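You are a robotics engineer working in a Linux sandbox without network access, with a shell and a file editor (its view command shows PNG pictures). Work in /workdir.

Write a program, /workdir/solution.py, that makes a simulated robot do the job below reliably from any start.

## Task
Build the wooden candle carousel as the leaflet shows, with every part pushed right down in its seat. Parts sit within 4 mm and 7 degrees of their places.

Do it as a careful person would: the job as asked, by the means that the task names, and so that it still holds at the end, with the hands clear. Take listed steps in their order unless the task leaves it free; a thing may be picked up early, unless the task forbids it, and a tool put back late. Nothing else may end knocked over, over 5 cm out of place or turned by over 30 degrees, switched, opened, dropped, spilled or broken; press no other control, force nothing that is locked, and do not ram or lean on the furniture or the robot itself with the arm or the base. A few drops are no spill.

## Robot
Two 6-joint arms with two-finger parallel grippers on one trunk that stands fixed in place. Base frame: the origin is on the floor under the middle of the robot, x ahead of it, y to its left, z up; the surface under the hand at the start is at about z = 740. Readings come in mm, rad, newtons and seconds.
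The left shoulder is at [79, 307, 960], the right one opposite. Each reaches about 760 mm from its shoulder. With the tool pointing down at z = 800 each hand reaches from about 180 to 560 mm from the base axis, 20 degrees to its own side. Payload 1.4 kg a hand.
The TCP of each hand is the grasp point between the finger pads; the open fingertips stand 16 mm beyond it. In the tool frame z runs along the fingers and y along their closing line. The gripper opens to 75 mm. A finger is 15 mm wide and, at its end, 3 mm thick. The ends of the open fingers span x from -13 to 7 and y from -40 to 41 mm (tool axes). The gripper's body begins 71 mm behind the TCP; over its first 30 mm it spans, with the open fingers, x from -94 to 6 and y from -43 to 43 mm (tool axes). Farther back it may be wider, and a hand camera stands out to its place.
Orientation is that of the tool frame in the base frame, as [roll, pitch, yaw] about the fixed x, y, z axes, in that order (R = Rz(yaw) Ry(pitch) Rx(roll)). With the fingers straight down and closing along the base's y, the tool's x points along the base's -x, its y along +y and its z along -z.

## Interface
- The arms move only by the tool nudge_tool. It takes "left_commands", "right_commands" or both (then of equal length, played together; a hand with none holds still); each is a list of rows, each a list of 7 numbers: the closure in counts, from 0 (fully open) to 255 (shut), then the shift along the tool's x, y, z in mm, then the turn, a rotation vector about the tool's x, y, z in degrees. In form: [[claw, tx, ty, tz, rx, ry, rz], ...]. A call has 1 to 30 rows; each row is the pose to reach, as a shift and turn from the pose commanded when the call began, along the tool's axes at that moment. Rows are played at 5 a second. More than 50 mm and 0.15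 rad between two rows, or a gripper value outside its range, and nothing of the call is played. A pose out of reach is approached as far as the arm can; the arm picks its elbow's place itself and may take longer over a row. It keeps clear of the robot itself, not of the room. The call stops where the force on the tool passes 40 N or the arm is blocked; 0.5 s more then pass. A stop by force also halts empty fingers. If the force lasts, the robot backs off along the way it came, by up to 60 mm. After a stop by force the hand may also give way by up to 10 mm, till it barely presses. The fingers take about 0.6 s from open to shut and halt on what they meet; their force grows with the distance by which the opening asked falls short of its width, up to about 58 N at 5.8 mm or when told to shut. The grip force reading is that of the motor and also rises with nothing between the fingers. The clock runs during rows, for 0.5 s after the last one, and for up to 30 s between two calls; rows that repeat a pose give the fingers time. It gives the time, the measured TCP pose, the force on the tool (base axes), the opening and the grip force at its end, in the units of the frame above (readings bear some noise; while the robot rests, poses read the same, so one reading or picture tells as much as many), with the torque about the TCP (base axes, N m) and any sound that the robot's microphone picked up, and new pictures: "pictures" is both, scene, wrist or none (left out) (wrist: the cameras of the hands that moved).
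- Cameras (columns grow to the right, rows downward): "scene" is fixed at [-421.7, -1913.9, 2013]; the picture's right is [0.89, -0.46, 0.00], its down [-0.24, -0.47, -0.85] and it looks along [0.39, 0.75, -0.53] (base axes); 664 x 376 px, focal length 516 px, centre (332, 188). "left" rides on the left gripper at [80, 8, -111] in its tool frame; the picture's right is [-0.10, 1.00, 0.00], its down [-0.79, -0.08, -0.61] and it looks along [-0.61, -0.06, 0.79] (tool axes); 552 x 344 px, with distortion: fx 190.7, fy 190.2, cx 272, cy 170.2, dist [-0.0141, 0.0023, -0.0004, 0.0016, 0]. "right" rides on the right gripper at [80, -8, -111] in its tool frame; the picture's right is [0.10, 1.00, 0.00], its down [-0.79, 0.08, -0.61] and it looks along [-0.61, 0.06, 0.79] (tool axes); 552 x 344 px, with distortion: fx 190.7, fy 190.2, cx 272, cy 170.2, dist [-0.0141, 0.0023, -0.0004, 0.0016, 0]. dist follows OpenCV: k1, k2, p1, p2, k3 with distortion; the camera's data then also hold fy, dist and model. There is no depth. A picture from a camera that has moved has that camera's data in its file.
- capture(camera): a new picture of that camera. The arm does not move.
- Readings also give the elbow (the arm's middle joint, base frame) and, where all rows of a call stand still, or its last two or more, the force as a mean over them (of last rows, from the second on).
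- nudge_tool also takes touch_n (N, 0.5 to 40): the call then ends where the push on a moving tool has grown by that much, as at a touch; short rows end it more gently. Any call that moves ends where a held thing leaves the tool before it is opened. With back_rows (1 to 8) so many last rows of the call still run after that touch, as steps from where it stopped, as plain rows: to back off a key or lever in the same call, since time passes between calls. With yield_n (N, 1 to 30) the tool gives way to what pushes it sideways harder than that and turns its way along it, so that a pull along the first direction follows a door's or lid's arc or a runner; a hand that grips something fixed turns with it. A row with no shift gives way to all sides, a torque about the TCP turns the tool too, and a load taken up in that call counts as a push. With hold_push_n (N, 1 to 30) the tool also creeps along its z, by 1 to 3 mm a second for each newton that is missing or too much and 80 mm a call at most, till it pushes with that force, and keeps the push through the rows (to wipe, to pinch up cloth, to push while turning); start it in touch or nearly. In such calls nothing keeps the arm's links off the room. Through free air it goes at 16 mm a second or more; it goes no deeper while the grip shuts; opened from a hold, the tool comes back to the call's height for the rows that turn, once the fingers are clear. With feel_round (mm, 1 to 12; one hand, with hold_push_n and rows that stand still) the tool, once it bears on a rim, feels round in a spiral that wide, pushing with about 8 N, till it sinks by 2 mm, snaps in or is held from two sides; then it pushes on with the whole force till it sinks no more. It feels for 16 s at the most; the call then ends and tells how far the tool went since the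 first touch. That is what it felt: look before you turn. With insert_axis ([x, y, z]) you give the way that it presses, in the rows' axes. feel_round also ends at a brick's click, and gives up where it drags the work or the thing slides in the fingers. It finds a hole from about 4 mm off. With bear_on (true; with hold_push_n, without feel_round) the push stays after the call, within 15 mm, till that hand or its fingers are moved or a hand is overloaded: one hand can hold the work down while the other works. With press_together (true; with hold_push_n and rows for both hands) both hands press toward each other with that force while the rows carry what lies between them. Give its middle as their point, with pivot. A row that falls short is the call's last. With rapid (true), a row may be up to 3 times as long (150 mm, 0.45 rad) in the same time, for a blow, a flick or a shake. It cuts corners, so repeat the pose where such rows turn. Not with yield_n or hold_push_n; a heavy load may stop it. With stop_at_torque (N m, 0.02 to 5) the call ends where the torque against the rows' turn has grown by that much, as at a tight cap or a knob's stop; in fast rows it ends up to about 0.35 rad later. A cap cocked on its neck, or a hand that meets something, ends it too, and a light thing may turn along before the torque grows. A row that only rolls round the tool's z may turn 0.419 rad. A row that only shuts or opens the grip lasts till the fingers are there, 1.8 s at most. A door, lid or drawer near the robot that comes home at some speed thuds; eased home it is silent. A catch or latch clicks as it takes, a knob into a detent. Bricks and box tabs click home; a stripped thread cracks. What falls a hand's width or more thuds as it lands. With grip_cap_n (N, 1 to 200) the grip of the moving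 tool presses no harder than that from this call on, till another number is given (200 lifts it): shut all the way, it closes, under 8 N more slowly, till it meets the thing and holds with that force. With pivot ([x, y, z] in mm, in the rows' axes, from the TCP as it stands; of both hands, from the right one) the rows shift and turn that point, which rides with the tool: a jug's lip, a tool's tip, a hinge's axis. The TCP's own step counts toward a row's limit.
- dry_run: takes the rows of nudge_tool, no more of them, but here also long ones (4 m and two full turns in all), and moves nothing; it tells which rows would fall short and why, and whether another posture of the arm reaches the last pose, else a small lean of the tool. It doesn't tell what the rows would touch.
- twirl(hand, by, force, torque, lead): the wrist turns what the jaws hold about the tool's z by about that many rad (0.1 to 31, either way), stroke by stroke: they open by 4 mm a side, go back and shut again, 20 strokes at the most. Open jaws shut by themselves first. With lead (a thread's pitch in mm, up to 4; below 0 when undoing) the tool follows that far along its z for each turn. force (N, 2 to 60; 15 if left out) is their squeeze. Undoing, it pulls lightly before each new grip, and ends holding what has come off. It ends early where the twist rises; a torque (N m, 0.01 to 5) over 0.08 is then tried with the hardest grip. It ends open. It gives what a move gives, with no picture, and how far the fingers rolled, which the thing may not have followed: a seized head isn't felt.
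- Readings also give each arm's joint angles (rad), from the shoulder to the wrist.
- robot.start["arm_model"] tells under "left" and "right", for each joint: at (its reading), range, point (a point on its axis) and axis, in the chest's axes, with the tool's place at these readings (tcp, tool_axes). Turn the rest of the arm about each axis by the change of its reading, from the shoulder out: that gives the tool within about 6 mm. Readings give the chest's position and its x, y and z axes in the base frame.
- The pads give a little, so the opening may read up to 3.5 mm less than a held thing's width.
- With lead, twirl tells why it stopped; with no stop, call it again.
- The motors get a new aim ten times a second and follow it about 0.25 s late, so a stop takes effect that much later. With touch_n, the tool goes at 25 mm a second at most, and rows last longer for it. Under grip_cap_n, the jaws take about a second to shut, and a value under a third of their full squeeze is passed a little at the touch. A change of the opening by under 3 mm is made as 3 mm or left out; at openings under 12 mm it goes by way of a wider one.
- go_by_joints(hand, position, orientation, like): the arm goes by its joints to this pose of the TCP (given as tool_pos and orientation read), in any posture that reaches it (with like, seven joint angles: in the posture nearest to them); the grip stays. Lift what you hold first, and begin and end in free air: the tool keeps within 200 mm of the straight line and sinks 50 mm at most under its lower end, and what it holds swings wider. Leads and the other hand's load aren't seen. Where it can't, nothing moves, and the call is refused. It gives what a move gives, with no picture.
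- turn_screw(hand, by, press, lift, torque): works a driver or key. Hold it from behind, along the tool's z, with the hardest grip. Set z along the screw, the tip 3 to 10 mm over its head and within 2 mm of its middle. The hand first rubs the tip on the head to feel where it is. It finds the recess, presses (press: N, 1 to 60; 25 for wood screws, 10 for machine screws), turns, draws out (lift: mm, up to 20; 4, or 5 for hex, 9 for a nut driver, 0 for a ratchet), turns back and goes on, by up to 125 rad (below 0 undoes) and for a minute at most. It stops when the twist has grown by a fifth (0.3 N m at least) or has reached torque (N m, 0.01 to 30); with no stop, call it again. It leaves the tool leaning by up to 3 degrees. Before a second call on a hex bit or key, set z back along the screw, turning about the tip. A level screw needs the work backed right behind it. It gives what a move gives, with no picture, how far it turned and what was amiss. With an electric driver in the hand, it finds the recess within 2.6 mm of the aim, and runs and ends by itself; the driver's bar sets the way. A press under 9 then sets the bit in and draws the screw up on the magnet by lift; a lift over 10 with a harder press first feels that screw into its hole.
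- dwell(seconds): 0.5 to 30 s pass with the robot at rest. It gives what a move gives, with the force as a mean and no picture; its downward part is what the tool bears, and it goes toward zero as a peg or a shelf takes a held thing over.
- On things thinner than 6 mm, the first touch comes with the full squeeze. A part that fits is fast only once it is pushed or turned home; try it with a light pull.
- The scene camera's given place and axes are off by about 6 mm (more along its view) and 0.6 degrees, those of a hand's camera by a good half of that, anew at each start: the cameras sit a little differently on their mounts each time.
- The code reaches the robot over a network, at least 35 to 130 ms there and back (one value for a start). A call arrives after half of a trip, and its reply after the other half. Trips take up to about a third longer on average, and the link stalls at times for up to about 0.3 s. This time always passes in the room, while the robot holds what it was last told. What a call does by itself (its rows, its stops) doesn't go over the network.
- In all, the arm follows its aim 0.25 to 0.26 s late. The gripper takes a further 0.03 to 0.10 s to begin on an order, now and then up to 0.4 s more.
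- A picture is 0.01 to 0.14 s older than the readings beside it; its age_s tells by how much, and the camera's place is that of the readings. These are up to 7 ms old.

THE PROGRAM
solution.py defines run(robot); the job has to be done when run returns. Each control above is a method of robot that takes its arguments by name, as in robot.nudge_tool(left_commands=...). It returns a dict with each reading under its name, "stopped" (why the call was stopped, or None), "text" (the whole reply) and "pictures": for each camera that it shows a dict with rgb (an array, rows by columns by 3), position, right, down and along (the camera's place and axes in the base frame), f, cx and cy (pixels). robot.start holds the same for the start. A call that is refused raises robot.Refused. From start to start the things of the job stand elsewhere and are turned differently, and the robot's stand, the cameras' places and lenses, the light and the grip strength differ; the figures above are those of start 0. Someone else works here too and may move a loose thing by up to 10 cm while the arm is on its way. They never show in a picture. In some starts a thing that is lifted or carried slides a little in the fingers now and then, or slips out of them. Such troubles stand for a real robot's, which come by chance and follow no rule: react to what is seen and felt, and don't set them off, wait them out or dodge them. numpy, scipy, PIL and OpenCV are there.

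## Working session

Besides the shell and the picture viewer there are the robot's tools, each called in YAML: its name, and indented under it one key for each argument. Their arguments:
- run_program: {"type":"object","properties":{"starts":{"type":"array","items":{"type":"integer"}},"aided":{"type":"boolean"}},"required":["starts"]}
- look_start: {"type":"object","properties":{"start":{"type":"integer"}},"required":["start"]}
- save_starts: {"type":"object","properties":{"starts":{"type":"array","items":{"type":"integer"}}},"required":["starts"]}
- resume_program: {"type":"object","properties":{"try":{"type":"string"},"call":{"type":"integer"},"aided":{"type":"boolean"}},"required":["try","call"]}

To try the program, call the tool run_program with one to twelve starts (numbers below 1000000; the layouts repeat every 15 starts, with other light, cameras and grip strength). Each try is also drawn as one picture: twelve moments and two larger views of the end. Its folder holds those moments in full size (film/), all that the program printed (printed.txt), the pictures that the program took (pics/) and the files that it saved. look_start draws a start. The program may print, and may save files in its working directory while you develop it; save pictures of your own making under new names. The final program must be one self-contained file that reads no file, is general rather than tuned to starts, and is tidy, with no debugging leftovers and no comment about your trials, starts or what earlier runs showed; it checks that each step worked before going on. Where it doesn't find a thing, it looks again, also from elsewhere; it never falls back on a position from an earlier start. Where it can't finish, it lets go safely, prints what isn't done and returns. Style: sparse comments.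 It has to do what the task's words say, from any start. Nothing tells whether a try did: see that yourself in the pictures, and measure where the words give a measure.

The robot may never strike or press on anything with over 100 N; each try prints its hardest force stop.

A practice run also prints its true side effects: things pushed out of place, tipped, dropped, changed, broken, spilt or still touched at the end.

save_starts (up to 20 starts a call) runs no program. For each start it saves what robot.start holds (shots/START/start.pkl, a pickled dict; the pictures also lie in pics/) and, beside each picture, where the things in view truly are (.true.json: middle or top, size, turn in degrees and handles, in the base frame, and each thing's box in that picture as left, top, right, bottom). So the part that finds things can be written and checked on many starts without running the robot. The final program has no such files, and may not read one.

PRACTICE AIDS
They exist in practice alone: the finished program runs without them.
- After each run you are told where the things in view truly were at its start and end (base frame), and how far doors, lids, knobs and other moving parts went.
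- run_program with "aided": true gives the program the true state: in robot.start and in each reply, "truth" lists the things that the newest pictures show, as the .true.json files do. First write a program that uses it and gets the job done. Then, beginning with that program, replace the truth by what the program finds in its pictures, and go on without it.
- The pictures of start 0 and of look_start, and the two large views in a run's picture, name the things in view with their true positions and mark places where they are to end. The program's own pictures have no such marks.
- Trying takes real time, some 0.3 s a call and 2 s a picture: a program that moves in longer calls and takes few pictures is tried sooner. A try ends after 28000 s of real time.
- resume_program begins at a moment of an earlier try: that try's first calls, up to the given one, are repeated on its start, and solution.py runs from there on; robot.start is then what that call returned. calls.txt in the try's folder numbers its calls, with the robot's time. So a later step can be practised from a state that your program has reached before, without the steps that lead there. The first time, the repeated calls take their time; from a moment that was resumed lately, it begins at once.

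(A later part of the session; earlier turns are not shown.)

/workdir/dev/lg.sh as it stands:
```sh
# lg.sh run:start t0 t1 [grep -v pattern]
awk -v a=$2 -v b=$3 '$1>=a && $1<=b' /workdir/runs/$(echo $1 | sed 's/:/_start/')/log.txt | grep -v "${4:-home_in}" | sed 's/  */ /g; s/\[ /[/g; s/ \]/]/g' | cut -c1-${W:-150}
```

View /workdir/v/a.png

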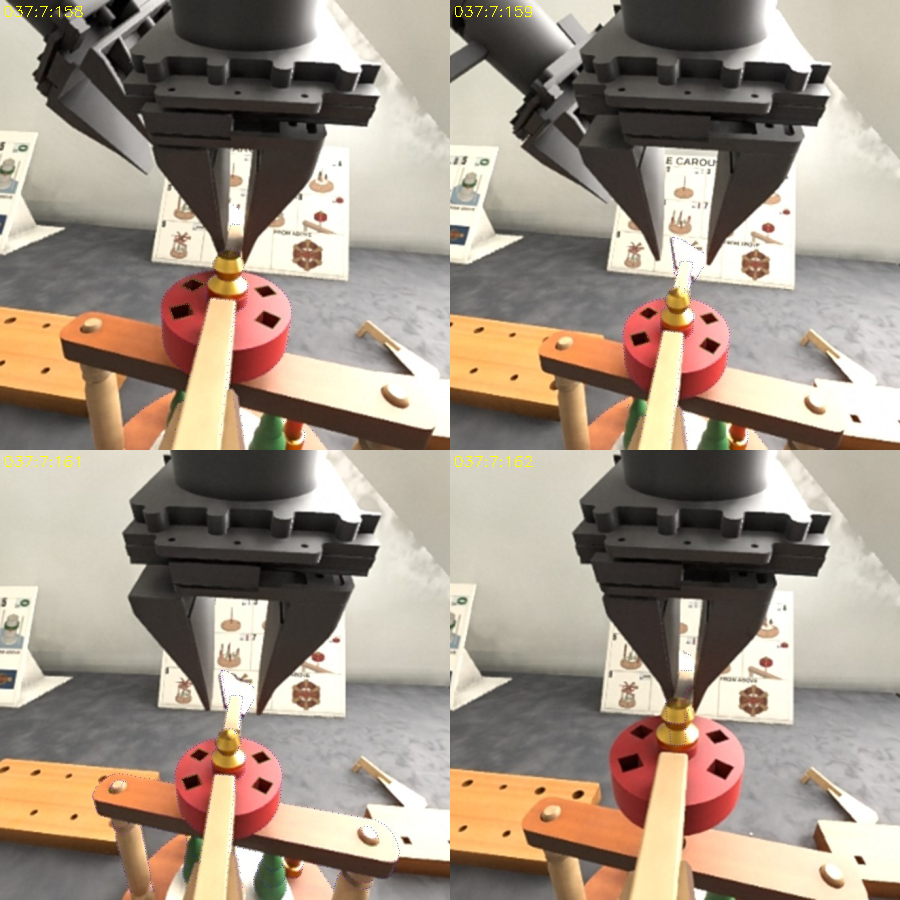

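```bash
cd /workdir && export OMP_NUM_THREADS=1 OPENBLAS_NUM_THREADS=1 && W=170 sh dev/lg.sh 037:7 1352 1760 'home_in\|homed\|at grasp\|lookout\|resync\|## ck' | head -60; cat src/70_handle.py
```

```text
1352.1 see#170 v286 vane 0.60
1352.1 TROUBLE Trouble('a thing had to be looked for')
1436.7 grasp vane right c2.3 w9 at [11. 0. 16.] tilt 35->37 from [279. -520. 756.] to [571. -533. 754.]
1473.3 see#171 v311 boar 0.65 vane 0.53 hub 0.47 vane 0.65
1475.4 see#172 v312 boar 0.52 vane 0.51 hub 0.51 vane 0.64
1483.4 width 9.2 of 9.5
1485.0 see#173 v313 vane* 0.36
1485.0 in hand [3.2 1.3 -10.9 4.9 3.1 2.3] 9.2
1485.0 set down vane [565.1 -505.4 761.] 5.6
1489.4 see#174 v314 boar 0.74 vane 0.57 vane* 0.28
1497.6 see#175 v315 boar 0.74 vane 0.70 vane 0.30 vane 0.59
1497.6 look for vane [580.9 -540.8 756.1]
1497.6 found 0 0.46 [517.8 -534.5 766.]
1506.3 see#176 v316 vane 0.43
1506.3 found 1 0.44 [582. -542.1 754.9]
1506.3 TROUBLE Trouble('a thing had to be looked for')
1514.8 direct right c1.4 w18 at [-2. 7. 34.] tilt 38->38 from [258. -524. 742.] to [328. -172. 912.]
1514.8 grasp hub right c1.4 w18 at [-2. 7. 34.] tilt 38->38 from [258. -524. 742.] to [328. -172. 912.]
1520.1 see#177 v317 boar 0.64 hub 0.00
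1520.1 look for hub [257.5 -524. 761.1]
1525.0 see#178 v318 hub 0.00
1530.5 see#179 v319 hub 0.00
1535.6 see#180 v320 hub 0.00
1535.6 forgotten
1535.6 TROUBLE Trouble('a thing had to be looked for')
1619.0 grasp vane right c2.2 w9 at [6. 0. 15.] tilt 41->42 from [568. -501. 756.] to [575. -586. 754.]
1654.6 see#181 v345 boar 0.71 vane 0.60 vane 0.40 vane 0.55 hub 0.39 vane 0.63
1656.5 see#182 v346 boar 0.65 vane 0.60 vane 0.26 vane 0.46 hub 0.31 vane 0.56
1656.5 look for vane [578.1 -545.5 760.]
1667.0 see#183 v347 vane 0.57
1667.0 TROUBLE Trouble('a thing had to be looked for')
1668.8 grasp vane right c2.7 w9 at [6. 0. 15.] tilt 38->42 from [570. -505. 758.] to [574. -538. 754.]
1674.5 see#184 v348 boar 0.72 vane 0.58 vane 0.39 vane 0.54 hub 0.37 vane 0.64
1676.4 see#185 v349 boar 0.64 vane 0.55 vane 0.25 vane 0.47 hub 0.32 vane 0.61
1683.9 width 8.8 of 9.5
1685.5 see#186 v350 vane* 0.67
1685.5 in hand [4.5 -0.1 1.7 -0.7 4.6 -1.4] 8.8
1685.5 set down vane [573.7 -538.5 754.5] -3.9
1690.1 see#187 v351 vane 0.67 vane* 0.70 hub 0.62 vane 0.64
1698.5 see#188 v352 vane 0.73 vane 0.59 hub 0.64 vane 0.71
1712.3 see#189 v353 base 0.67 spin 0.60 cros 0.62 pill 0.57 turn 0.59 cand 0.58 cand 0.66 cand 0.58 tree 0.73
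1724.9 see#190 v354 base 0.74 spin 0.72 cros 0.69 pill 0.60 pill 0.51 turn 0.74 cand 0.65 tree 0.65 tree 0.77 tree 0.67
1729.3 END cpu 327


# ---------------------------------------------------------------- handling

GRIP = {TREE: 30, VANE: 50}
SHUT_TIPS = np.array([(x, y, 16) for x in (-4, 5.5) for y in (-2, 2)])


class Handler(Watcher):
    """Takes things, sets them down and turns them."""

    def approach(self, arm, T, point, focus=None, opening=None):
        """Goes near T, and looks whether all is still as it was."""
        self.travel(arm, self.vantage(arm, T, arm.opening if opening is None else opening))
        if opening is not None and abs(opening - arm.opening) > 1:
            arm.grip(opening)
        self.check(arm, point, focus)

    def grasp(self, plan, thing, force, rise=0):
        """Closes the fingers on the thing."""
        arm, planned, opening = plan.arm, thing.place, opening_for(plan.width)
        #D note("grasp", thing.part.name, show(plan, thing))
        for near in (False, True):
            if near:
                self.travel(arm, thing.place @ plan.grasp @ BACK)
                self.check(arm, thing.middle, thing)
            else:
                self.approach(arm, planned @ plan.grasp @ BACK, thing.middle, thing, opening)
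            T = thing.place @ plan.grasp
            if (norm(offset(thing.place, planned) * [1, 1, 1, 50, 50, 50]) > 15
                    or crowding(Room(self.world, arm, [thing]), T[None], np.array([opening - 1]), rise, 2)[0] == np.inf):
                raise Trouble("the grasp doesn't suit")
        for depth, step in ((-7, 12), (0, 3)):
            arm.move(arm.line(T @ pose([0, 0, depth]), step))
            arm.home_in(ORIGIN, apply(T, [0, 0, depth]), 0, 0.7)
        #D note("  at grasp", offset(inv(thing.place) @ arm.place, plan.grasp) * [1, 1, 1, 57, 57, 57])
        arm.grip(0, force, 6)
        #D note("  width", arm.opening, "of", round(plan.width, 1))
        if arm.opening < 0.5 * plan.width - 1.5 or arm.opening > plan.width + 7:
            self.let_go(arm, opening)
            if thing.holder is None:
                self.study(thing)
            else:
                self.world.loosen(thing, *sway(thing))
            raise Trouble("the fingers missed")

    def let_go(self, arm, opening):
        arm.relax()
        arm.grip(opening, None, 2)
        arm.move(arm.line(arm.place @ BACK, 10))

    def take(self, plan, thing, rise=RISE):
        """Takes the thing, lifts it and sees how it lies in the hand."""
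        arm, world = plan.arm, self.world
        self.grasp(plan, thing, GRIP.get(thing.part, 43), rise)
        lifted = shifted(thing.place @ plan.grasp, UP * rise)
        world.hand_over(thing, arm)
        thing.seat, thing.width = None, arm.opening
        as_it_lay = shifted(thing.local, -EY * apply(thing.local, plan.grasp[:3, 3])[1])
        thing.local = squared(thing.part, as_it_lay, arm.opening)
        askew = norm(offset(thing.local, as_it_lay)[3:])
        world.loosen(thing, [1, 0.3, 1, 0.04, 0.04, 0.04] + askew * np.array([3, 0, 3, 0.1, 0.3, 0.1]), plan.grasp[:3, 3])
        if rise:
            arm.move(arm.line(lifted, 10))
        views = [arm.view()]
        if askew > 0.1:
            self.track(views, thing, *sway(thing), [thing.local, as_it_lay])
        score = self.see(views, [thing]).get(thing, 1)
        #D note("  in hand", offset(inv(thing.local), plan.grasp) * [1, 1, 1, 57, 57, 57], arm.opening)
        if score < 0.25 or arm.opening < thing.width - 5:
            raise Trouble("the thing isn't in the hand as it should be")

    def goal_costs(self, arm, thing, goals, step=None, least=0.035):
        """What it costs to bring the thing, as it lies in the hand, to each of the goals."""
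        cost = stretch(arm, goals @ inv(thing.local), least)
        k = np.nonzero(np.isfinite(cost))[0]
        cost[k] += arrival(Room(self.world, arm), step, goals[k], inv(thing.local), np.full(len(k), thing.width), 3)
        return cost

    def set_down(self, arm, thing, wish=None):
        """Sets the thing on a free spot of the table, if it can on the one that the plan wishes."""
        let_go, lying, cost = free_spots(Room(self.world, arm), thing, 2500)
        cost += norm((let_go - (wish.goal if wish else thing.place))[:, :2, 3]) / 80
        if wish:
            let_go, lying, cost = np.r_[[wish.goal], let_go], np.r_[[wish.lying], lying], np.r_[-4, cost]
        cost += self.goal_costs(arm, thing, let_go)
        if not np.isfinite(cost).any():
            raise Trouble("no place to set it down")
        let_go, lying = let_go[cost.argmin()], lying[cost.argmin()]
        #D note("set down", thing.part.name, let_go[:3, 3], round(cost.min(), 1))
        self.approach(arm, shifted(let_go, UP * 25) @ inv(thing.local), let_go[:3, 3])
        self.travel(arm, shifted(let_go, UP * 25) @ inv(thing.local))
        T = let_go @ inv(thing.local)
        T = shifted(T, UP * max(0, 1 - Room.fingertips(T[None], opening_for(thing.width))[0]))
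        arm.move(arm.line(shifted(T, UP * 5), 8))
        arm.lower(ORIGIN, T[2, 3] - 0.5, 3)
        self.lay(thing, shifted(lying, (thing.place - let_go)[:3, 3] * [1, 1, 0]))
        self.let_go(arm, opening_for(thing.width))
        self.check(arm, thing.middle, thing)

    def spin(self, wheel, handle, angle):
        """Turns the turntable or the hub, by as much of the angle as one swing allows."""
        grasps, riders = Grasps(handle.part), [t for t in self.world.things if t.rides_on(wheel)]
        for swing in np.clip(angle, -1.3, 1.3) * np.array([1, 0.6, 0.3]):
            best, stages = Plan(), handle.place @ turn(UP, swing * np.array([0.33, 0.67, 1]))
            for room, bare in zip(self.rooms([handle]), self.rooms([handle] + riders)):
                k, cost = grasps.at(room, handle.place, False, 0)
                steep = (grasps.poses[k, 2, 2] < -0.33) | (handle.part is SPINDLE)
                cost += np.where((abs(grasps.poses[k, 2, 1]) < 0.01) & (grasps.width[k] < 20) & steep, 0, np.inf)
                cost += stretch(room.arm, stages[:, None] @ grasps.poses[k], 0.05).max(0)
                some = cheapest(cost, 100)
                k, cost = k[some], cost[some]
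                cost += np.max([crowding(bare, T @ grasps.poses[k], opening_for(grasps.width[k]), 0) for T in stages], 0)
                if len(k) and cost.min() < best.cost:
                    best = Plan(room.arm, grasps, k[cost.argmin()], stages[-1], 0, cost.min())
            if best.arm:
                break
        else:
            raise Trouble("no way to turn it")
        arm, before = best.arm, wheel.local
        self.grasp(best, handle, 15)
        turns = turn(UP, np.linspace(0, swing, int(abs(swing) / 0.08) + 2)[1:])
        axis, start = pose(apply(handle.place, [0, 0, best.grasp[2, 3]])), arm.place
        try:
            arm.move(list(arm.solve(axis @ turns @ inv(axis) @ start, 2)[0]))
        except Stopped:
            arm.sync()
        wheel.local = before @ turn(UP, offset(arm.place, start)[5])
        self.let_go(arm, opening_for(best.width))
        self.world.loosen(wheel, [0, 0, 0, 0, 0, 0.1])
        self.see([arm.view()], self.world.all(BASE) + self.world.all(SPINDLE) + riders)
        #D note("  spun", round(swing / DEG), offset(wheel.local, before) * [1, 1, 1, 57, 57, 57])

    def strain(self, P):
        """How hard it is for each arm to work at these places."""
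        return np.array([(np.maximum(norm(P[..., :2] - arm.points[0, :2]) - 430, 0) / 85) ** 2 for arm in self.arms])

    def draw_near(self, base):
        """Slides the bare base by its bearing to where both arms can work on it well."""
        rooms, start, n = self.rooms([base]), base.place[:3, 3], 4000
        ends = np.c_[RANDOM.uniform(325, 520, n), RANDOM.uniform(-250, 250, n), np.full(n, start[2])]
        bends = start + (ends - start) * RANDOM.uniform(0, 1, (n, 1)) + RANDOM.normal(0, 40, (n, 3)) * [1, 1, 0]
        tracks = np.concatenate([np.linspace(0 * ends + start, bends, 12), np.linspace(bends, ends, 12)])
        gaps = cKDTree(floor_plan(rooms[0])).query(tracks)[0] - BASE.radius
        cost = self.strain(ends).sum(0) + penalty(gaps[-1], 12, 50) + norm(np.diff(tracks, axis=0)).sum(0) / 300
        cost += penalty(gaps.min(0) - min(gaps[0, 0], 12), -2, 0) + np.where(tracks[..., 0].min(0) < 300, np.inf, 0)
        k = cheapest(np.where(cost < self.strain(start).sum() - 0.3, cost, np.inf), 20, 0)
        plan = carry_plan(rooms, base, shifted(base.place, ends[k] - start), cost[k] * 3) if len(k) else Plan()
        #D note("base", show(plan, base), cost[k[:1]], self.strain(start))
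        if not plan.arm:
            return
        arm, k = plan.arm, k[plan.index]
        self.grasp(plan, base, 45)
        self.world.hand_over(base, arm)
        base.width, grip = arm.opening, shifted(arm.place, -start)
        try:
            for corner in (start + UP * 8, bends[k] + UP * 8, ends[k] + UP * 8, ends[k]):
                arm.move(arm.line(shifted(grip, corner), 10))
        finally:
            self.lay(base, pose([*base.place[:2, 3], start[2]]) @ turn(UP, np.arctan2(*base.place[1::-1, 0])))
            self.let_go(arm, opening_for(plan.width))
        self.check(arm, base.middle, base)

    def drag_plan(self, thing):
        """The best way to draw a low thing to a handier place with a fingertip: cost, arm, tool pose, tip and shift."""
        part, place, n = thing.part, thing.place, 3000
        P = apply(place, coarse(part, 2.5))

        def depth(points):
            return -part.distance(apply(inv(place), points))

        rim = np.array([EX, -EX, EY, -EY])
        P = P[(depth(P[:, None] + 3.5 * rim - 1.2 * UP).min(1) > 0) & (depth(P + 4 * UP) < -3.3) & (P[:, 2] < TABLE + 22)]
        best = np.inf, None
        if not len(P):
            return best
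        P, rooms = P[RANDOM.integers(len(P), size=n)], self.rooms([thing])
        shifts = turn(UP, np.sort(RANDOM.uniform(0, 2 * np.pi, n)))[:, :3, 0] * RANDOM.uniform(30, 140, (n, 1))
        gaps = np.array([least_gap(part, shifted(place, shifts * t), floor_plan(rooms[0])) for t in np.linspace(0, 1, 7)])
        hardship = [self.strain(thing.middle + shifts * t).min(0) + (FAR - gaps[-t]) / 10 for t in (0, 1)]
        cost = hardship[1] + abs(np.cross(P - thing.middle, unit(shifts))[:, 2]) / 15 + norm(shifts) / 100
        cost += 1.5 * (depth(P[:, None] + 7 * rim - 1.2 * UP) < 0).sum(1)
        tips_over = depth(P + 0.8 * (P[:, 2:] - TABLE) * unit(shifts) - 1.2 * UP) < 0
        cost[tips_over | (hardship[1] > hardship[0] - 0.5) | (gaps[1:].min(0) < np.minimum(gaps[0] - 1, 5))] = np.inf
        cost[(thing.middle + shifts)[:, 0] < 260] = np.inf
        for room, full in zip(rooms, self.rooms()):
            k = np.repeat(cheapest(cost, 300), 20)
            heading = np.arctan2(*(thing.middle - room.arm.points[0])[1::-1]) + RANDOM.normal(0, 0.4, len(k))
            T = aimed(heading, RANDOM.uniform(0.2, 1.05, len(k))) @ turn(UP, RANDOM.uniform(-2, 2, len(k)))
            tips = SHUT_TIPS[(T[:, 2, :3] @ SHUT_TIPS.T).argmin(1)]
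            T = shifted(T @ pose(-tips), P[k])
            total = cost[k] + stretch(room.arm, T, 0.08) + stretch(room.arm, shifted(T, shifts[k]), 0.08)
            some = cheapest(total, 300)
            k, T, tips, total, shut = k[some], T[some], tips[some], total[some], np.zeros(len(some))
            total += tightness(full, shifted(T, UP * 8), shut, 0)
            total += np.max([crowding(room, shifted(T, shifts[k] * t), shut, 25) for t in (0, 0.33, 0.67, 1)], 0)
            if len(k) and total.min() < best[0]:
                j = total.argmin()
                best = total[j], room.arm, T[j], tips[j], shifts[k[j]]
        return best

    def drag(self, thing, arm, T, tip, shift):
        planned, above = thing.place, pose(UP * 25)
        #D note("drag", thing.part.name, arm.side, thing.middle, shift, "tilt", np.arccos(-T[2, 2]) / DEG)
        self.approach(arm, above @ T, thing.middle, thing, 0)
        self.travel(arm, above @ T)
        self.check(arm, thing.middle, thing)
        if norm(thing.middle - apply(planned, thing.part.middle)) > 12:
            raise Trouble("the thing has moved")
        T = shifted(T, apply(thing.place @ inv(planned) @ T, tip) - apply(T, tip))
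        arm.move(arm.line(shifted(T, UP * 5), 8))
        arm.home_in(tip, apply(T, tip), 4, 0.8)
        arm.feel_down(tip, apply(T, tip)[2] - np.array([0, 2, 4]))
        poses = shifted(T, np.r_[[ORIGIN] * 2, np.linspace(ORIGIN, shift, int(norm(shift) / 7) + 2), [shift]])
        forces = [-2 * UP, -4 * UP, -4 * UP] + [1.6 * unit(shift) - 4 * UP] * (len(poses) - 3)
        arm.follow(arm.solve(poses, 2)[0], (apply(poses, tip), forces))
        self.lay(thing, shifted(thing.place, (apply(arm.place, tip) - apply(T, tip)) * [1, 1, 0]))
        arm.relax()
        arm.move(arm.line(above @ arm.place, 10))
        self.get_clear(arm)
        arm.grip(45)
        self.study(thing)
```

```bash
cd /workdir && export OMP_NUM_THREADS=1 OPENBLAS_NUM_THREADS=1 && (nohup sh -c 'python3 dev/resurvey.py 037:4 037:0 037:1 037:12 037:14 037:3 037:6 037:7 037:9 036:10 036:11 036:12 036:13 036:14 036:2 036:3 036:5 036:6 036:8 036:9 035:6 034:0 034:1 034:3 034:4 034:5 034:6 034:7 034:8' > /tmp/rs1.txt 2>&1 &) ; W=170 sh dev/lg.sh 037:6 1480 2400 'home_in\|see#\|homed\|  seen\|## ck\|at grasp\|lookout\|sunk\|pressed\|eased\|resync\|entered\|width\|in hand' | head -130
```

```text
1515.5 look for vane [660.9 -138.8 749.1]
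1515.5 found 0 0.69 [665.8 -131.2 751.4]
1515.5 TROUBLE Trouble('the fingers missed')
1520.0 direct none
1520.0 spun none
1520.0 fetch none
1538.4 direct none
1538.4 spun none
1538.4 fetch right c12.5 w13 at [24. -11. 6.] tilt 9->52 from [625. -378. 745.] to [304. -136. 766.]
1538.4 grasp vane right c12.5 w13 at [24. -11. 6.] tilt 9->52 from [625. -378. 745.] to [304. -136. 766.]
1575.6 set down vane [303.7 -135.7 766.] -2.6
1590.2 direct right c2.3 w9 at [18. 0. 16.] tilt 50->28 from [303. -135. 753.] to [472. 35. 928.]
1590.2 grasp vane right c2.3 w9 at [18. 0. 16.] tilt 50->28 from [303. -135. 753.] to [472. 35. 928.]
1611.8 seat vane [471.6 34.8 928.1] 0.2
1818.1 direct none
1818.1 spun none
1818.1 fetch none
1840.3 direct none
1840.3 spun none
1840.3 fetch none
1840.3 drag vane right [665.7 -129.5 751.1] [-82.9 6.3 0.] tilt 47.72
1877.4 direct none
1877.4 spun none
1877.4 fetch none
1877.4 drag vane right [597. -121.1 749.3] [-29.7 7.9 0.] tilt 33.58
1913.2 direct none
1913.2 spun none
1913.2 fetch none
1913.2 drag vane right [583.1 -129.3 751.8] [-29.2 12.8 0.] tilt 34.59
1944.2 direct none
1944.2 spun none
1944.2 fetch none
1944.2 drag vane right [442.3 -73.9 750.7] [-84.7 -9.4 0.] tilt 31.67
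1983.6 direct none
1983.6 spun none
1983.6 fetch right c18.3 w27 at [5. 6. -4.] tilt 27->77 from [377. -44. 755.] to [401. 276. 799.]
1983.6 grasp vane right c18.3 w27 at [5. 6. -4.] tilt 27->77 from [377. -44. 755.] to [401. 276. 799.]
2025.8 TROUBLE Trouble('the fingers missed')
2027.9 direct none
2027.9 spun none
2027.9 fetch none
2027.9 drag vane right [421.3 -62.5 750.6] [-67.6 5.3 0.] tilt 49.24
2073.0 direct none
2073.0 spun none
2073.0 fetch none
2073.0 drag vane right [364.8 -55.5 751.3] [-50.4 18.4 0.] tilt 45.85
2108.2 direct none
2108.2 spun none
2108.2 fetch none
2108.2 drag vane right [560.6 -120. 750.8] [-114.9 40.7 0.] tilt 40.75
2146.0 direct none
2146.0 spun none
2146.0 fetch none
2146.0 drag vane right [449.5 -80.1 751.8] [-89.6 -71.4 0.] tilt 47.78
2182.8 look for vane [357. -153.5 750.5]
2182.8 found 0 0.68 [452.7 -74.5 752.7]
2182.8 direct none
2182.8 spun none
2182.8 fetch none
2182.8 drag vane right [452.2 -74.5 752.9] [-89.4 -75.3 0.] tilt 50.07
2220.3 look for vane [359.1 -152.1 750.3]
2220.3 found 0 0.65 [442.9 -83.8 751.3]
2220.3 direct none
2220.3 spun none
2220.3 fetch left c51.8 w16 at [21. 10. 0.] tilt 8->11 from [301. -15. 752.] to [304. 387. 775.]
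2220.3 grasp vane left c51.8 w16 at [21. 10. 0.] tilt 8->11 from [301. -15. 752.] to [304. 387. 775.]
2260.6 set down vane [303.6 387.1 775.3] -4.0
2260.6 NOWAY 24 left [313. -29. 785. 337. 392. 903.] f [27. 30.] b [30. 30.] l [109. 166.3] h [22. 25.5] slack [17.1 11.6]
2274.4 direct none
2274.4 spun none
2274.4 fetch none
2274.4 drag vane right [442.4 -83.9 751.1] [-53.6 6.1 0.] tilt 42.75
2293.1 turned turntable -14.9 0.43
2317.5 direct none
2317.5 spun none
2317.5 fetch none
2317.5 TROUBLE Trouble('no grasp')
2325.5 direct none
2325.5 spun none
2325.5 fetch none
2325.5 TROUBLE Trouble('no grasp')
2333.1 direct none
2333.1 spun none
2333.1 fetch none
2333.1 TROUBLE Trouble('no grasp')
2349.4 turned turntable 4.58 0.33
2349.4 look for pillar [485.3 -39.6 822.]
2362.4 look for vane [546.3 8.8 929.4]
2373.7 turned hub -59.59 0.39
2373.7 look for vane [422.4 53.2 930.4]
2377.8 TROUBLE Trouble('a thing had to be looked for')
2399.9 END cpu 400
```

```bash
cd /workdir && cat src/50_grasps.py src/55_plan.py
```

```text
# ---------------------------------------------------------------- grasps

BACK = pose([0, 0, -35])
RISE = 32
ALL_ROUND = np.arange(0, 360, 7.5)


def pinches(centres, closings, depths, cost=0.0, tilts=ALL_ROUND):
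    """Tool poses with the pads at these depths on the centres, and their costs."""
    y = unit(closings)
    z = unit(np.cross(y, np.where(abs(y[:, 2:]) > 0.9, EX, UP)))
    frames = pose(R=np.stack([np.cross(y, z), y, z], -1))[:, None] @ turn(EY, (90 - np.array(tilts)) * DEG)
    G = np.array([pose(c) @ frames @ pose([(d - 8) / -6, 0, -d]) for d in depths for c in centres]).reshape(-1, 4, 4)
    return G, np.repeat(cost + 0.012 * np.maximum(np.array(depths) - 4, 0) ** 2, len(G) // len(depths))


def about(axis, first, rolls, leans=(0,)):
    """Both senses of the directions that first takes when it leans toward axis and rolls about it."""
    near = np.concatenate([rotation(np.outer(rolls, axis) * DEG) @ (first * np.cos(a * DEG) + axis * np.sin(a * DEG))
                           for a in leans])
    return np.r_[near, -near]


def rod(heights, depths, cost=0.0, leans=(0,), tilts=ALL_ROUND):
    return pinches(np.outer(heights, UP), about(UP, EY, range(0, 180, 15), leans), depths, cost, tilts)


def bar(xs, z, closings, depths, cost=0.0):
    return pinches([(x, 0, z) for x in xs], closings, depths, cost)


def grasp_families(part):
    """The grasps that are fit for seating the part, and those that will only carry it."""
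    square, askew = np.array([EY, -EY]), (-14, 14)
    if part is CROSSBAR:
        return ([bar((-58, -46, -34, -22, 22, 34, 46, 58), 8, square, (8, 10, 12))],
                [bar((-58, -30, 30, 58), 7, about(EX, EY, range(-20, 21, 10), (-12, 0, 12)), (7, 9, 11, 13), 1),
                 pinches([(x, y, 7) for x in (-30, 30) for y in (-7, 7)], np.array([UP, -UP]), (10, 13), 1)])
    if part is VANE:
        return ([bar((13, 17, 22), 7.5, square, (7, 10))],
                [bar((10, 20), 6.35, about(EX, EY, (0, 90), (-15, 0, 15)), (4, 9, 12), 1),
                 bar((10, 20), 6.35, about(EX, EY, (15, 75, 105, 165), (-15, 0, 15)), (4, 9, 12), 1.5),
                 bar((10, 20), 6.35, about(EX, EY, (30, 45, 60, 120, 135, 150)), (4, 9, 12), 2),
                 bar([60], 7.35, about(EX, BLADE[:3, 1], [0], (-10, 0, 10)), (12, 14), 3),
                 bar((60, 76), 7.35, about(EX, BLADE[:3, 2], [0]), (4, 10), 2)])
    if part is HUB:
        return ([rod((22, 24), (10, 12)), rod((24, 26), (8, 10), 0.5, tilts=(40, 48, 52, 55))],
                [rod((33.4, 36), (4, 8), 1, (-25, 0, 25)), rod([7.5], (9, 12), 1)])
    if part is TURNTABLE:
        return [rod((19, 21, 23), (8, 10, 12), tilts=(55.5, 57, 58.5, 60))], [rod((19, 22), (8, 11))]
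    if part is TREE:
        return [rod([29.5], (5, 9))], [rod([28.5], (6, 11), 1.5, askew)]
    if part is BASE:
        return [rod([29], (9, 11))], []
    heights = {SPINDLE: (110, 130, 150), PILLAR: (62, 78, 94), CANDLE: (38, 46, 54)}[part]
    return [rod(heights, (1, 7, 13))], [rod([part.middle[2]], (7, 13), 1.5, askew)]


def squared(part, local, opening=None):
    """The part's place in the hand once the pads have turned it to lie flat between them."""
    R, centre = local[:3, :3], apply(inv(local), UP * 10)
    if part is VANE and centre[0] > 35 or part is HUB:
        return local
    before, spine = (R[:, 0], centre * EX + UP * (6.35 if part is VANE else 7)) if part in (VANE, CROSSBAR) else (R[:, 2], centre * UP)
    after, roll = unit(before * [1, 0, 1]), np.arctan2(*abs(R[1, :0:-1])) / DEG
    if part is VANE:
        opening = opening or (9 if roll < 37 else 15 if roll < 68 else 12)
    if part is CROSSBAR or part is VANE and opening < 13.5:
        before = R[:, 2] if (opening > 10.4 if part is VANE else roll > 45) else R[:, 1]
        after = EY * np.sign(before[1])
    pivot, angle = apply(local, spine), np.arccos(np.clip(before @ after, -1, 1))
    return pose(pivot * [1, 0, 1]) @ turn(unit(np.cross(before, after)), angle) @ pose(-pivot) @ local


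def opening_for(width):
    return np.minimum(width + 18, OPEN)


def cheapest(cost, count, scatter=1.0):
    k = np.nonzero(np.isfinite(cost))[0]
    return k[np.argsort(cost[k] + scatter * RANDOM.normal(size=len(k)))[:count]]


def penalty(x, least, ample):
    return np.where(x < least, np.inf, 2 * (np.maximum(ample - x, 0) / (ample - least)) ** 2)


def stretch(arm, T, least):
    """What it would cost the arm to reach T, were there nothing but the table."""
    cost = np.full(T.shape[:-2], np.inf)
    k = (norm(T[..., :2, 3] - arm.points[0, :2]) < 790) & (T[..., 2, 2] < 0.3)
    k[k] = (T[k][:, 2, :3] @ BODY_TIPS.T).min(-1) + T[k][:, 2, 3] > TABLE + 5
    k[k] = arm.ik(T[k])[1] > least - 0.3
    q, slack = arm.solve(T[k])
    cost[k] = penalty(slack, least, 0.3) + 0.5 * (q[:, 4] - np.pi / 2) ** 2 + 0.15 * q[:, 5] ** 2
    return cost


def tightness(room, T, opening, grace):
    q, slack = room.arm.solve(T)
    cost = penalty(room.fingers(T, opening, False), 1 - grace, 6) + penalty(np.minimum(room.body(T), room.links(q)), 5 - grace, 20)
    return np.where(slack < 0.032 - 0.004 * grace, np.inf, cost)


def crowding(room, T, opening, lift, grace=0.0):
    """What it costs to be at T between the things in the room, to back off from there and to rise by lift."""
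    cost = np.where(room.fingertips(T, opening) < 1 - max(grace, 0), np.inf, 0)
    for poses in (T, T @ BACK, shifted(T, UP * lift)):
        k = np.isfinite(cost)
        cost[k] = np.maximum(cost[k], tightness(room, poses[k], opening[k], grace))
    return cost


def arrival(room, step, goals, grasps, width, grace=0.0):
    """What it costs to bring a part to the goals: to seat it if a step is given, else to set it down."""
    T = goals @ grasps
    cost = crowding(room, T, opening_for(width), step.lift if step else 30, grace)
    k = np.isfinite(cost)
    if step and step.part in PEGS and k.any():
        lean = np.c_[np.zeros((k.sum(), 3)), np.cross(UP, unit(T[k, :3, 1] * [1, 1, 0])) * PEGS[step.part][0]]
        leaning = [moved(shifted(goals[k], UP * step.depth), s * lean) @ inv(goals[k]) @ T[k] for s in (1, -1)]
        cost[k] = np.maximum(cost[k], np.minimum(*(tightness(room, L, width[k], grace) for L in leaning)))
    return cost


@functools.cache
class Grasps:
    """All grasps of a part, as tool poses in its frame."""

    def __init__(self, part):
        exact, rough = grasp_families(part)
        self.part = part
        self.poses, self.cost = (np.concatenate(c) for c in zip(*exact, *rough))
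        self.exact = np.arange(len(self.cost)) < sum(len(cost) for _, cost in exact)
        self.width, self.held = np.full(len(self.cost), np.nan), self.poses.copy()

    def squeeze(self, k):
        """Centres the jaws on the part, measures their width and rules out grasps that bear badly."""
        points = np.r_[self.part.surface, self.part.edges[:, :3]].astype(np.float32)
        k = k[np.isnan(self.width[k])]
        for some in np.array_split(np.sort(k), len(k) // 64 + 1) if len(k) else ():
            G = self.poses[some]
            x, y, z = np.moveaxis(apply(inv(G), near_box(points, G[:, :3, 3], 60)), -1, 0)
            outside = np.max([x - 6.5, z - 16, 0.8 * (np.minimum(-5 + 0.57 * (z - 16), -13 + 0.95 * (z - 2)) - x)], 0)
            pad = (outside < -2) & (z > -18)
            firm, touched = (np.stack([np.where(on, s * y, -99).max(1) for s in (1, -1)], -1) for on in (pad, outside < 1.2))
            bearing = np.stack([pad & (s * y > firm[:, j, None] - 0.8) for j, s in enumerate((1, -1))])
            low, high = (np.stack([np.where(bearing, s * u, -99).max(2) * s for u in (x, z)], -1) for s in (-1, 1))
            askew = norm(np.maximum(low.max(0) - high.min(0), 0))
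            G, width = G @ pose(np.outer(firm @ [0.5, -0.5], EY)), firm.sum(1)
            good = ((touched - firm).max(1) < 1.8) & (width > 2) & (width < OPEN - 10) & (askew < np.minimum(0.3 * width + 1, 6))
            if self.part is HUB:
                good &= ((width < 20) | (width > 57)) & ((touched - firm).max(1) < 0.6)
                self.exact[some] &= width > 17.6
            good &= least_gap(BODY, G, coarse(self.part, 5)) > 6
            for depth in (0, -12, -24):
                good[good] = least_gap(FINGER, G[good] @ pose([0, 0, depth]), coarse(self.part, 2.5),
                                       opening_for(width[good])) > 2.5
            if self.part is VANE:
                beside = np.concatenate(apply(inv(VANE_HOLES[0]) @ VANE_HOLES[1::4], coarse(VANE, 2.5)))
                self.exact[some] &= np.min([least_gap(FINGER, T, beside, opening_for(width)) for T in (G, G @ BACK)], 0) > 1.5
            self.poses[some], self.width[some], self.cost[some] = G, width, np.where(good, self.cost[some], np.inf)
            for j in some[good]:
                self.held[j] = inv(squared(self.part, inv(self.poses[j])))

    def at(self, room, place, exact, lift):
        """The grasps with which the arm can take the part from this place, and their costs."""
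        T = place @ self.poses
        cost = np.where((self.exact | (not exact)) & (room.fingertips(T, 20) > 0), self.cost, np.inf)
        cost[np.isfinite(cost)] += stretch(room.arm, T[np.isfinite(cost)], 0.03)
        k = cheapest(cost, 1500, 1.5)
        self.squeeze(k)
        least = 17.6 if self.part is HUB and lift else 0  # the ball will turn the hub, but not carry it
        k = k[np.isfinite(self.cost[k]) & (self.exact[k] | (not exact)) & (self.width[k] > least)][:700]
        cost = cost[k] + crowding(room.around(place[:3, 3], 380), place @ self.poses[k], opening_for(self.width[k]), lift)
        return k[np.isfinite(cost)], cost[np.isfinite(cost)]

    def pairs(self, room, k, cost, goals, goal_cost, step):
        """The costs of bringing the part to each goal with each of these grasps."""
        rough = cost[:, None] + goal_cost + stretch(room.arm, goals @ self.held[k, None], 0.1 if step else 0.04)
        total, tried = np.full(rough.shape, np.inf), cheapest(rough.ravel(), 4000, 1.2)
        for some in np.split(tried, range(800, len(tried), 800)):
            i, j = np.divmod(some[np.argsort(some % len(goals))], len(goals))
            total[i, j] = rough[i, j] + arrival(room, step, goals[j], self.held[k[i]], self.width[k[i]])
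            if np.isfinite(total).sum() > 60:
                break
        return total

# ---------------------------------------------------------------- plans

@functools.cache
def mass_centre(part):
    P = RANDOM.uniform(part.corners.min(0), part.corners.max(0), (30000, 3))
    return P[part.distance(P) < 0].mean(0)


def toppled(part, T):
    """Where the part comes to lie on the table when it is let go at T."""
    levers, up, speed = mass_centre(part) - part.corners, T[2, :3], 0
    for step in np.linspace(0.006, 0, 1200):
        lever = levers[np.argmax(levers @ up)]
        speed = 0.8 * speed + step * unit(lever - up * (lever @ up))
        up = unit(up - speed)
    up, foot = T[:3, :3] @ up, pose(apply(T, part.corners[np.argmax(levers @ T[2, :3])]))
    T = foot @ turn(unit(np.cross(up, UP)), np.arccos(min(up[2], 1))) @ inv(foot) @ T
    return shifted(T, UP * (TABLE - apply(T, part.corners)[:, 2].min()))


def let_fall(part, up, heights, cost=0):
    """Letting the part go with this side up: as it is let go, as it comes to lie, and a cost."""
    let_go = resting(part, up)
    lying = toppled(part, let_go)
    cost += (let_go - lying)[2] @ [*mass_centre(part), 1] / 2.5
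    if part is VANE:
        cost += 9 * np.arccos(min(lying[2, :3] @ ON_BLADE, 1))
    return [(shifted(let_go, UP * height), lying, cost + height / 2.5) for height in heights]


@functools.cache
def rests(part):
    """Ways to set a part on the table."""
    if part is VANE:
        ups = [(pitch, np.sin(a), np.cos(a)) for a in np.arange(0, 360, 15) * DEG for pitch in (-0.2, -0.7)]
        return [(resting(part, ON_BLADE),) * 2 + (0,)] + [way for up in ups for way in let_fall(part, up, (0.5, 4, 8), 0.5)]
    ups = [(UP, 0)] * (part not in (PILLAR, SPINDLE)) + [(LYING.get(part), 1)] * (part in LYING)
    rolls = (-0.8, 0.8) * (part is CROSSBAR)
    return ([(resting(part, up), resting(part, up), cost) for up, cost in ups]
            + [way for a in rolls for way in let_fall(part, (0, np.sin(a), np.cos(a)), (2, 9, 16), 6)])


def put_downs(thing, count):
    """So many of these ways and of letting the thing go as it is, the handier ones more often."""
    part, up = thing.part, thing.place[2, :3]
    let_go, lying, cost = (np.array(c) for c in zip(*rests(part), *let_fall(part, up, (2, 10), 7)))
    turned = np.arccos(np.clip(let_go[:, 2, :3] @ up, -1, 1)) * (part is VANE)
    odds = np.exp(-cost / 5 - 2.5 * np.maximum(turned - 0.7, 0))
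    odds[0] *= 8 if part is VANE else 1
    way = RANDOM.choice(len(odds), count, p=odds / odds.sum())
    return let_go[way], lying[way], cost[way]


class Plan:
    """One arm takes a thing with one grasp to one of some goals."""

    def __init__(self, arm=None, grasps=None, k=None, goal=None, index=None, cost=np.inf):
        self.arm, self.goal, self.index, self.cost = arm, goal, index, cost
        if arm:
            self.k, self.grasp, self.width = k, grasps.poses[k], grasps.width[k]


def carry_plan(rooms, thing, goals, goal_cost, step=None):
    """The best way to bring the thing to one of the goals in one go."""
    grasps, best = Grasps(thing.part), Plan()
    for room in rooms:
        if not (norm(goals[:, :2, 3] - room.arm.points[0, :2]) < 760).any():
            continue
        k, cost = grasps.at(room, thing.place, bool(step), RISE)
        cost = cost + (seating_cost(thing.part, grasps.poses[k]) if step else 0)
        some = cheapest(cost, max(40000 // len(goals), 60), 1.5)
        total = grasps.pairs(room, k[some], cost[some], goals, goal_cost, step)
        if total.size and total.min() < best.cost:
            i, j = np.unravel_index(total.argmin(), total.shape)
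            best = Plan(room.arm, grasps, k[some[i]], goals[j], j, total.min())
    return best


def seating_cost(part, G):
    """The hand's camera should see the end that goes in, and the grip should be near it."""
    tip = apply(inv(G), TIPS.get(part, np.zeros(3)))
    sight = np.arctan2(80 - tip[:, 0], 111 + tip[:, 2]) / DEG
    tilt = np.arctan2(-G[:, 2, 0], -G[:, 2, 2]) / DEG
    return 3 * ramp(-sight, -6, 2) + 0.012 * norm(tip) + ramp(abs(tilt - 42), 12, 45) * 2


def seating_grasps(room, part, goals, goal_cost):
    """Some of the best grasps with which the arm could take the part from the table and seat it, and their costs."""
    grasps, found = Grasps(part), []
    for _, lying, _ in rests(part)[:1 if part in (VANE, CROSSBAR) else 2]:
        T = lying @ grasps.poses
        handy = grasps.exact & (room.fingertips(T, 25) > 0.5) & (apply(T, BODY_TIPS)[..., 2].min(-1) > TABLE + 6)
        k = cheapest(np.where(handy, grasps.cost + seating_cost(part, grasps.poses), np.inf), 500, 2)
        grasps.squeeze(k)
        k = k[np.isfinite(grasps.cost[k]) & grasps.exact[k]][:max(25000 // len(goals), 40)]
        cost = grasps.pairs(room, k, grasps.cost[k] + seating_cost(part, grasps.poses[k]), goals, goal_cost, STEP_OF[part]).min(1)
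        best = cheapest(cost, 32)
        found.append((k[best], cost[best]))
    return (np.concatenate(c) for c in zip(*found))


def floor_plan(room):
    """Points over which nothing should be put."""
    return thinned(room.points[room.points[:, 2] < TABLE + 130] * [1, 1, 0], 5) + UP * (TABLE + 8)


def free_spots(room, thing, count):
    """Random places on the table where the thing would lie clear of all others: as let go, as lying, cost."""
    part, (let_go, lying, cost) = thing.part, put_downs(thing, count)
    spot = pose(np.c_[RANDOM.uniform(250, 620, count), np.sort(RANDOM.uniform(*room.span, count)), np.zeros(count)])
    spot = spot @ turn(UP, RANDOM.uniform(0, 2 * np.pi, count))
    roll = turn(UP, RANDOM.uniform(0, 2 * np.pi, count) * (not part.turns))
    let_go, lying = spot @ let_go @ roll, spot @ lying
    cost = cost + penalty(least_gap(part, lying, floor_plan(room)), 12, FAR)
    cost += penalty(room.clutter.query(apply(lying, part.middle))[0] - part.radius, 25, 60)
    k = np.isfinite(cost)
    return let_go[k], lying[k], cost[k]


def fetch_plan(rooms, seating_rooms, thing, goals, goal_cost):
    """The best way to set the thing down where a grasp that can seat it will be at hand."""
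    part, grasps = thing.part, Grasps(thing.part)
    let_go, lying, cost = free_spots(rooms[0], thing, 3500)
    onward = np.full(len(cost), 25.0)
    for room, seating_room in zip(rooms, seating_rooms):
        k, seating = seating_grasps(seating_room, part, goals, goal_cost)
        if len(k):
            T = lying[:, None] @ grasps.poses[k]
            total = seating + stretch(room.arm, T, 0.1)
            tried = np.argsort(total, 1)[:, :3]
            good = cheapest(np.take_along_axis(total, tried, 1)[:, -1], 400)
            for j in tried.T:
                good = np.sort(good)
                more = crowding(room, T[good, j[good]], opening_for(grasps.width[k[j[good]]]), RISE, -4)
                onward[good] = np.minimum(onward[good], total[good, j[good]] + more)
            onward = np.minimum(onward, 12 + abs(norm(lying[:, :2, 3] - room.arm.points[0, :2]) - 340) / 25)
    cost = cost + onward + norm(lying[:, :3, 3] - thing.middle) / 400
    best = np.union1d(cheapest(cost, 250), cheapest(cost, 200, 10))
    plan = carry_plan(rooms, thing, let_go[best], cost[best])
    plan.lying = lying[best[plan.index]] if plan.arm else None
    return plan
```

```bash
cd /workdir && export OMP_NUM_THREADS=1 OPENBLAS_NUM_THREADS=1 && grep -n "## ck" runs/037_start6/log.txt | awk '$2>1480' | cut -c1-40 | tr '\n' ';'; W=170 sh dev/lg.sh 037:6 1470 1520 'xxxx'; cat src/45_room.py
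```

```text
1470.0 see#179 v294,295 base 0.59 vane* 0.53 hub 0.46 vane 0.72 vane 0.67
1470.0 eased [0.5 0.3 0.8] [-0.1 -1.5 0.6] Fz 0.1 w 9.0
1474.7 see#180 v296,297 base 0.62 hub 0.52 vane 0.54 vane 0.68 vane 0.71
1474.7 released [1.1 -0.1 1.2] [2.8 0.9 0.5] Fz -2.1 w 27.1
1474.7 ## ck 26 cpu 186 real 2577 rss 253 352
1474.7 direct none
1474.7 spun none
1474.7 fetch right c9.1 w30 at [49. -7. 14.] tilt 43->42 from [617. -106. 753.] to [570. -186. 754.]
1474.7 grasp vane right c9.1 w30 at [49. -7. 14.] tilt 43->42 from [617. -106. 753.] to [570. -186. 754.]
1495.3 see#181 v298 vane 0.65
1497.0 see#182 v299 vane 0.62
1498.9 home_in 0 [0. -0. 0. 0.7 -0.6 0.] -0.43
1502.4 home_in 2 [0. 0. 0. 0.1 0.2 0.] 0.27
1502.4 at grasp [-0. 0.1 0.4 0.1 -0.5 -0.4]
1504.6 width 1.7 of 30.2
1515.5 see#183 v300,301 vane 0.38
1515.5 look for vane [660.9 -138.8 749.1]
1515.5 found 0 0.69 [665.8 -131.2 751.4]
1515.5 see#184 v301 vane 0.69
1515.5 TROUBLE Trouble('the fingers missed')
1515.5 ## ck 27 cpu 197 real 2664 rss 244 352
1520.0 ## ck 28 cpu 197 real 2668 rss 165 352
1520.0 direct none
1520.0 spun none
1520.0 fetch none

# ---------------------------------------------------------------- free room

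def ball(centre, radius):
    return Round([(0.6 * radius, -radius), (radius, -0.4 * radius), (radius, 0.4 * radius), (0.6 * radius, radius)]).corners + centre


BODY = Shape([box((-95, 6.5), (-43, 43), (-92, -62)), box((-97, -60), (-25, 25), (-111, -90)),
              Round([(30, -205), (30, -90)], at=(-45, 0)), box((-20, 70), (-12, 12), (-129, -119)), Block(CAMERA.corners[:8])])
BODY_TIPS = np.concatenate([CAMERA.corners[:8], PALM.corners[:8], ring(30, 20) * 30 + [-45, 0, -205]])
FINGERTIPS = np.array([(6.5, 0, 16), (-5, 0, 16), (-13, 0, 2), (-32, 0, -18)])
CHEST = Shape([box((-60, 160), (-440, 440), (700, 872)), box((-60, 30), (-70, 70), (872, 1400))]
              + [Round([(58, 872), (58, 990), (30, 1025)], at=(60, y)) for y in (-300, 300)])


def links(arm, Q):
    """The arm between its elbow and its hand as rods: two ends and a radius."""
    P, axes, T = arm.frames(Q)
    across = axes[..., 3, :] * 15
    return [(P[..., 2, :], P[..., 3, :], 45), (P[..., 3, :] - across, P[..., 3, :] + across, 42),
            (P[..., 3, :], apply(T, arm.wrist) + axes[..., 4, :] * -65, 38)]


def parked(arm):
    return arm.ik(pose([290, 510 * arm.sign, 1040]) @ aimed(0.7 * arm.sign, 0.3))[0]


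def is_parked(arm):
    return norm(arm.q - parked(arm)) < 0.12


@functools.lru_cache(12)
def arm_cloud(arm, posture):
    """Points that lie well around the arm."""
    q = np.array(posture)
    rods = links(arm, q) + [(*arm.frames(q)[0][1:3], 50)] + [(*apply(arm.fk(q), [[x, 0, -120], [0, 0, -20]]), 45) for x in (-60, 70)]
    return thinned(np.concatenate([ball(p, r + 25) for a, b, r in rods for p in between(a, b, 25)]), 20)


def near_box(P, corners, margin):
    return P[((P > corners.min(0) - margin) & (P < corners.max(0) + margin)).all(1)]


def least_gap(shape, T, P, opening=None):
    """For each place of the shape, the least gap to the points. With opening, of a pair of fingers."""
    least = np.full(len(T), FAR)
    P = near_box(P, T[:, :3, 3], norm(shape.middle) + shape.radius + FAR + OPEN / 2) if len(T) else P
    for k in range(0, len(T), 16):
        some = T[k:k + 16]
        centres = apply(some, shape.middle * [1, opening is None, 1])
        half = 0 if opening is None else np.broadcast_to(opening, len(T))[k:k + 16, None] / 2
        near = near_box(P, centres, shape.radius + FAR + np.max(half))
        if len(near):
            back = inv(some).astype(np.float32)
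            X = near @ back[:, :3, :3].swapaxes(1, 2) + back[:, None, :3, 3]
            if opening is not None:
                X[..., 1] = abs(X[..., 1]) - half
            least[k:k + 16] = shape.gap(X).min(1)
    return least


class Room:
    """What an arm has to keep clear of, as points. The other arm is parked, or in each of the given postures."""

    def __init__(self, world, arm, but=(), spacing=2.5, postures=None):
        self.arm, self.span, self.clutter = arm, world.span, cKDTree(world.clutter)
        bodies = [t.body for t in world.things if t not in but and t.holder is not arm]
        clouds = [arm_cloud(arm.other, tuple(q.round(2))) for q in ([parked(arm.other)] if postures is None else postures)]
        self.points = np.concatenate([apply(T, coarse(shape, spacing)) for shape, T in bodies]
                                     + [world.clutter, *clouds]).astype(np.float32)
        self.tall = cKDTree(thinned(self.points[self.points[:, 2] > TABLE + 15], 12))

    def around(self, centre, radius):
        nearby = copy.copy(self)
        nearby.points = self.points[norm(self.points - centre) < radius]
        return nearby

    @staticmethod
    def fingertips(T, opening):
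        """How high the fingers stay over the table."""
        return T[:, 2, 3] + (T[:, 2, :3] @ FINGERTIPS.T).min(-1) - abs(T[:, 2, 1]) * (opening / 2 + 3) - TABLE

    def fingers(self, T, opening, table=True):
        return np.minimum(least_gap(FINGER, T, self.points, opening), self.fingertips(T, opening) if table else FAR)

    def body(self, T):
        tips = apply(T, BODY_TIPS)
        return np.min([least_gap(BODY, T, self.points), tips[..., 2].min(-1) - TABLE, CHEST.distance(tips).min(-1)], 0)

    def links(self, Q):
        rods = links(self.arm, Q)
        P = [(a + t * (b - a), r) for (a, b, r), count in zip(rods, (7, 2, 3)) for t in np.linspace(0, 1, count)]
        P, radius = np.array([p for p, _ in P]), np.array([r for _, r in P])[:, None]
        gaps = np.minimum(self.tall.query(P, distance_upper_bound=45 + FAR)[0], P[..., 2] - TABLE)
        gaps[-3:] = np.minimum(gaps[-3:], CHEST.distance(P[-3:]))
        return (gaps - radius).min(0)

    def load(self, part, T):
        return np.minimum(least_gap(part, T, self.points), apply(T, part.corners)[..., 2].min(-1) - TABLE)

    def gaps(self, Q, opening, held=None):
        """The least gap of the arm, its hand and what it holds, at each of these motor angles."""
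        T = self.arm.hand(Q)
        gaps = [self.fingers(T, opening), self.body(T), self.links(Q)]
        return np.min(gaps + ([self.load(held.part, T @ held.local)] if held else []), 0)

    def way(self, start, goal, opening, held, margin):
        """Corners of a free way between two postures. Near its ends it may be as tight as they are."""
        arm, ends = self.arm, np.array([start, goal])
        tight, spots = self.gaps(ends, opening, held), arm.fk(ends)

        def free(a, b):
            Q = np.linspace(a, b, int(abs(b - a).max() / 0.03) + 2)
            for some in (Q[3::6], Q):
                if len(some):
                    T = arm.fk(some)
                    away = norm(offset(T[:, None], spots) * [1, 1, 1, 100, 100, 100])
                    need = np.minimum((np.minimum(tight - 2, 6) + 0.006 * margin * np.maximum(away - 30, 0)).min(1), margin)
                    if (T[:, 2, 3] > 1200).any() or (self.gaps(some, opening, held) < need).any():
                        return False
            return True

        if free(start, goal):
            return [start, goal]
        trees = [[start]], [[goal]]
        for k in range(160):
            grown, other = trees[k % 2], trees[1 - k % 2]
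            chain = grown[RANDOM.integers(len(grown)) if k > 12 else 0]
            far = arm.fk(chain[-1] + RANDOM.uniform(0, 0.1 + 0.6 * (k > 5)) * (other[0][0] - chain[-1]))
            inward = unit((arm.points[0] - far[:3, 3]) * [1, 1, 0])
            far = moved(far, np.r_[UP * RANDOM.uniform(30, 200) + inward * RANDOM.uniform(0, 120) * (k % 4 > 1), 0, 0, 0]
                        + RANDOM.normal(size=6) * [1, 1, 0, 0.01, 0.01, 0.01] * min(k, 40))
            q, room = arm.ik(far)
            if room < 0.05 or not free(chain[-1], q):
                continue
            grown.append(chain + [q])
            for rest in sorted(other, key=lambda c: norm(c[-1] - q) + norm(np.diff(c, axis=0)).sum())[:3]:
                if free(q, rest[-1]):
                    corners = grown[-1] + rest[::-1]
                    return shortened(corners[::-1] if k % 2 else corners, free)
        return None


def shortened(corners, free):
    k = 1
    while k < len(corners) - 1:
        if free(corners[k - 1], corners[k + 1]):
            del corners[k]
        else:
            k += 1
    return corners


@functools.cache
def coarse(shape, spacing):
    return thinned(shape.surface, spacing * (1.6 if shape.radius > 95 else 1))
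```

```bash
cd /workdir && export OMP_NUM_THREADS=1 OPENBLAS_NUM_THREADS=1 && grep "## ck" runs/037_start6/log.txt | awk '$1>1800' | cut -c1-16 | tr '\n' ';'; cat /tmp/t6.py; python3 dev/ck.py runs/037_start6/ck036.pkl runs/037_start6/ck040.pkl runs/037_start6/ck044.pkl runs/037_start6/ck049.pkl; cat /tmp/rs1.txt
```

```text
1818.1 ## ck 31 ;1840.3 ## ck 32 ;1877.4 ## ck 33 ;1913.2 ## ck 34 ;1944.2 ## ck 35 ;1983.6 ## ck 36 ;2025.8 ## ck 37 ;2027.9 ## ck 38 ;2073.0 ## ck 39 ;2108.2 ## ck 40 ;2146.0 ## ck 41 ;2182.8 ## ck 42 ;2220.3 ## ck 43 ;2274.4 ## ck 44 ;2317.5 ## ck 45 ;2317.5 ## ck 46 ;2325.5 ## ck 47 ;2325.5 ## ck 48 ;2333.1 ## ck 49 ;2333.1 ## ck 50 ;2340.6 ## ck 51 ;2377.8 ## ck 52 ;2379.9 ## ck 53 ;import re,glob
for f in sorted(glob.glob('/workdir/runs/036_start*/log.txt')):
    L=open(f).read().split('\n'); cur=None
    for l in L:
        if ' grasp ' in l and 'at grasp' not in l or 'END' in l:
            if cur and not re.search(r'w9 .*to \[.* 9[23]\d\.\]',cur[0]): print(f[23:25],' | '.join(cur))
            cur=[re.sub(r' +',' ',l.split('vane')[1])[6:]] if ' grasp vane' in l else None
            if cur: cur[0]=re.sub(r'from \[.*?(\d+\.)\] to',r'z\1 to',cur[0])
        elif cur:
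            if ' width ' in l: cur.append(l.split('width')[1].strip())
            if 'in hand' in l: cur.append(' '.join('%.0f'%float(x) for x in re.findall(r'-?\d+\.?\d*',l.split('hand')[1])[:6]))
            if 'TROUBLE' in l: cur.append('!'+l.split('(')[1][1:16])
            if 'set down' in l: cur.append('down '+l.split()[-1])
            if 'look for' in l: cur.append('LF')
037:4 g-0.6 bas 73 rac 70 boa 69 spi 73 pil 61 56 can 77 75 75 73 tur 81 hub 74 tre 78 70 67 cro 64 van 73 70 68 67 61 55 25s
037:0 g-1.0 bas 63 rac 69 boa 57 spi 63 pil 60 52 can 75 73 71 70 tur 76 hub 73 tre 62 55 51 cro 68 van 57 53 64 62 58 49 33s
```

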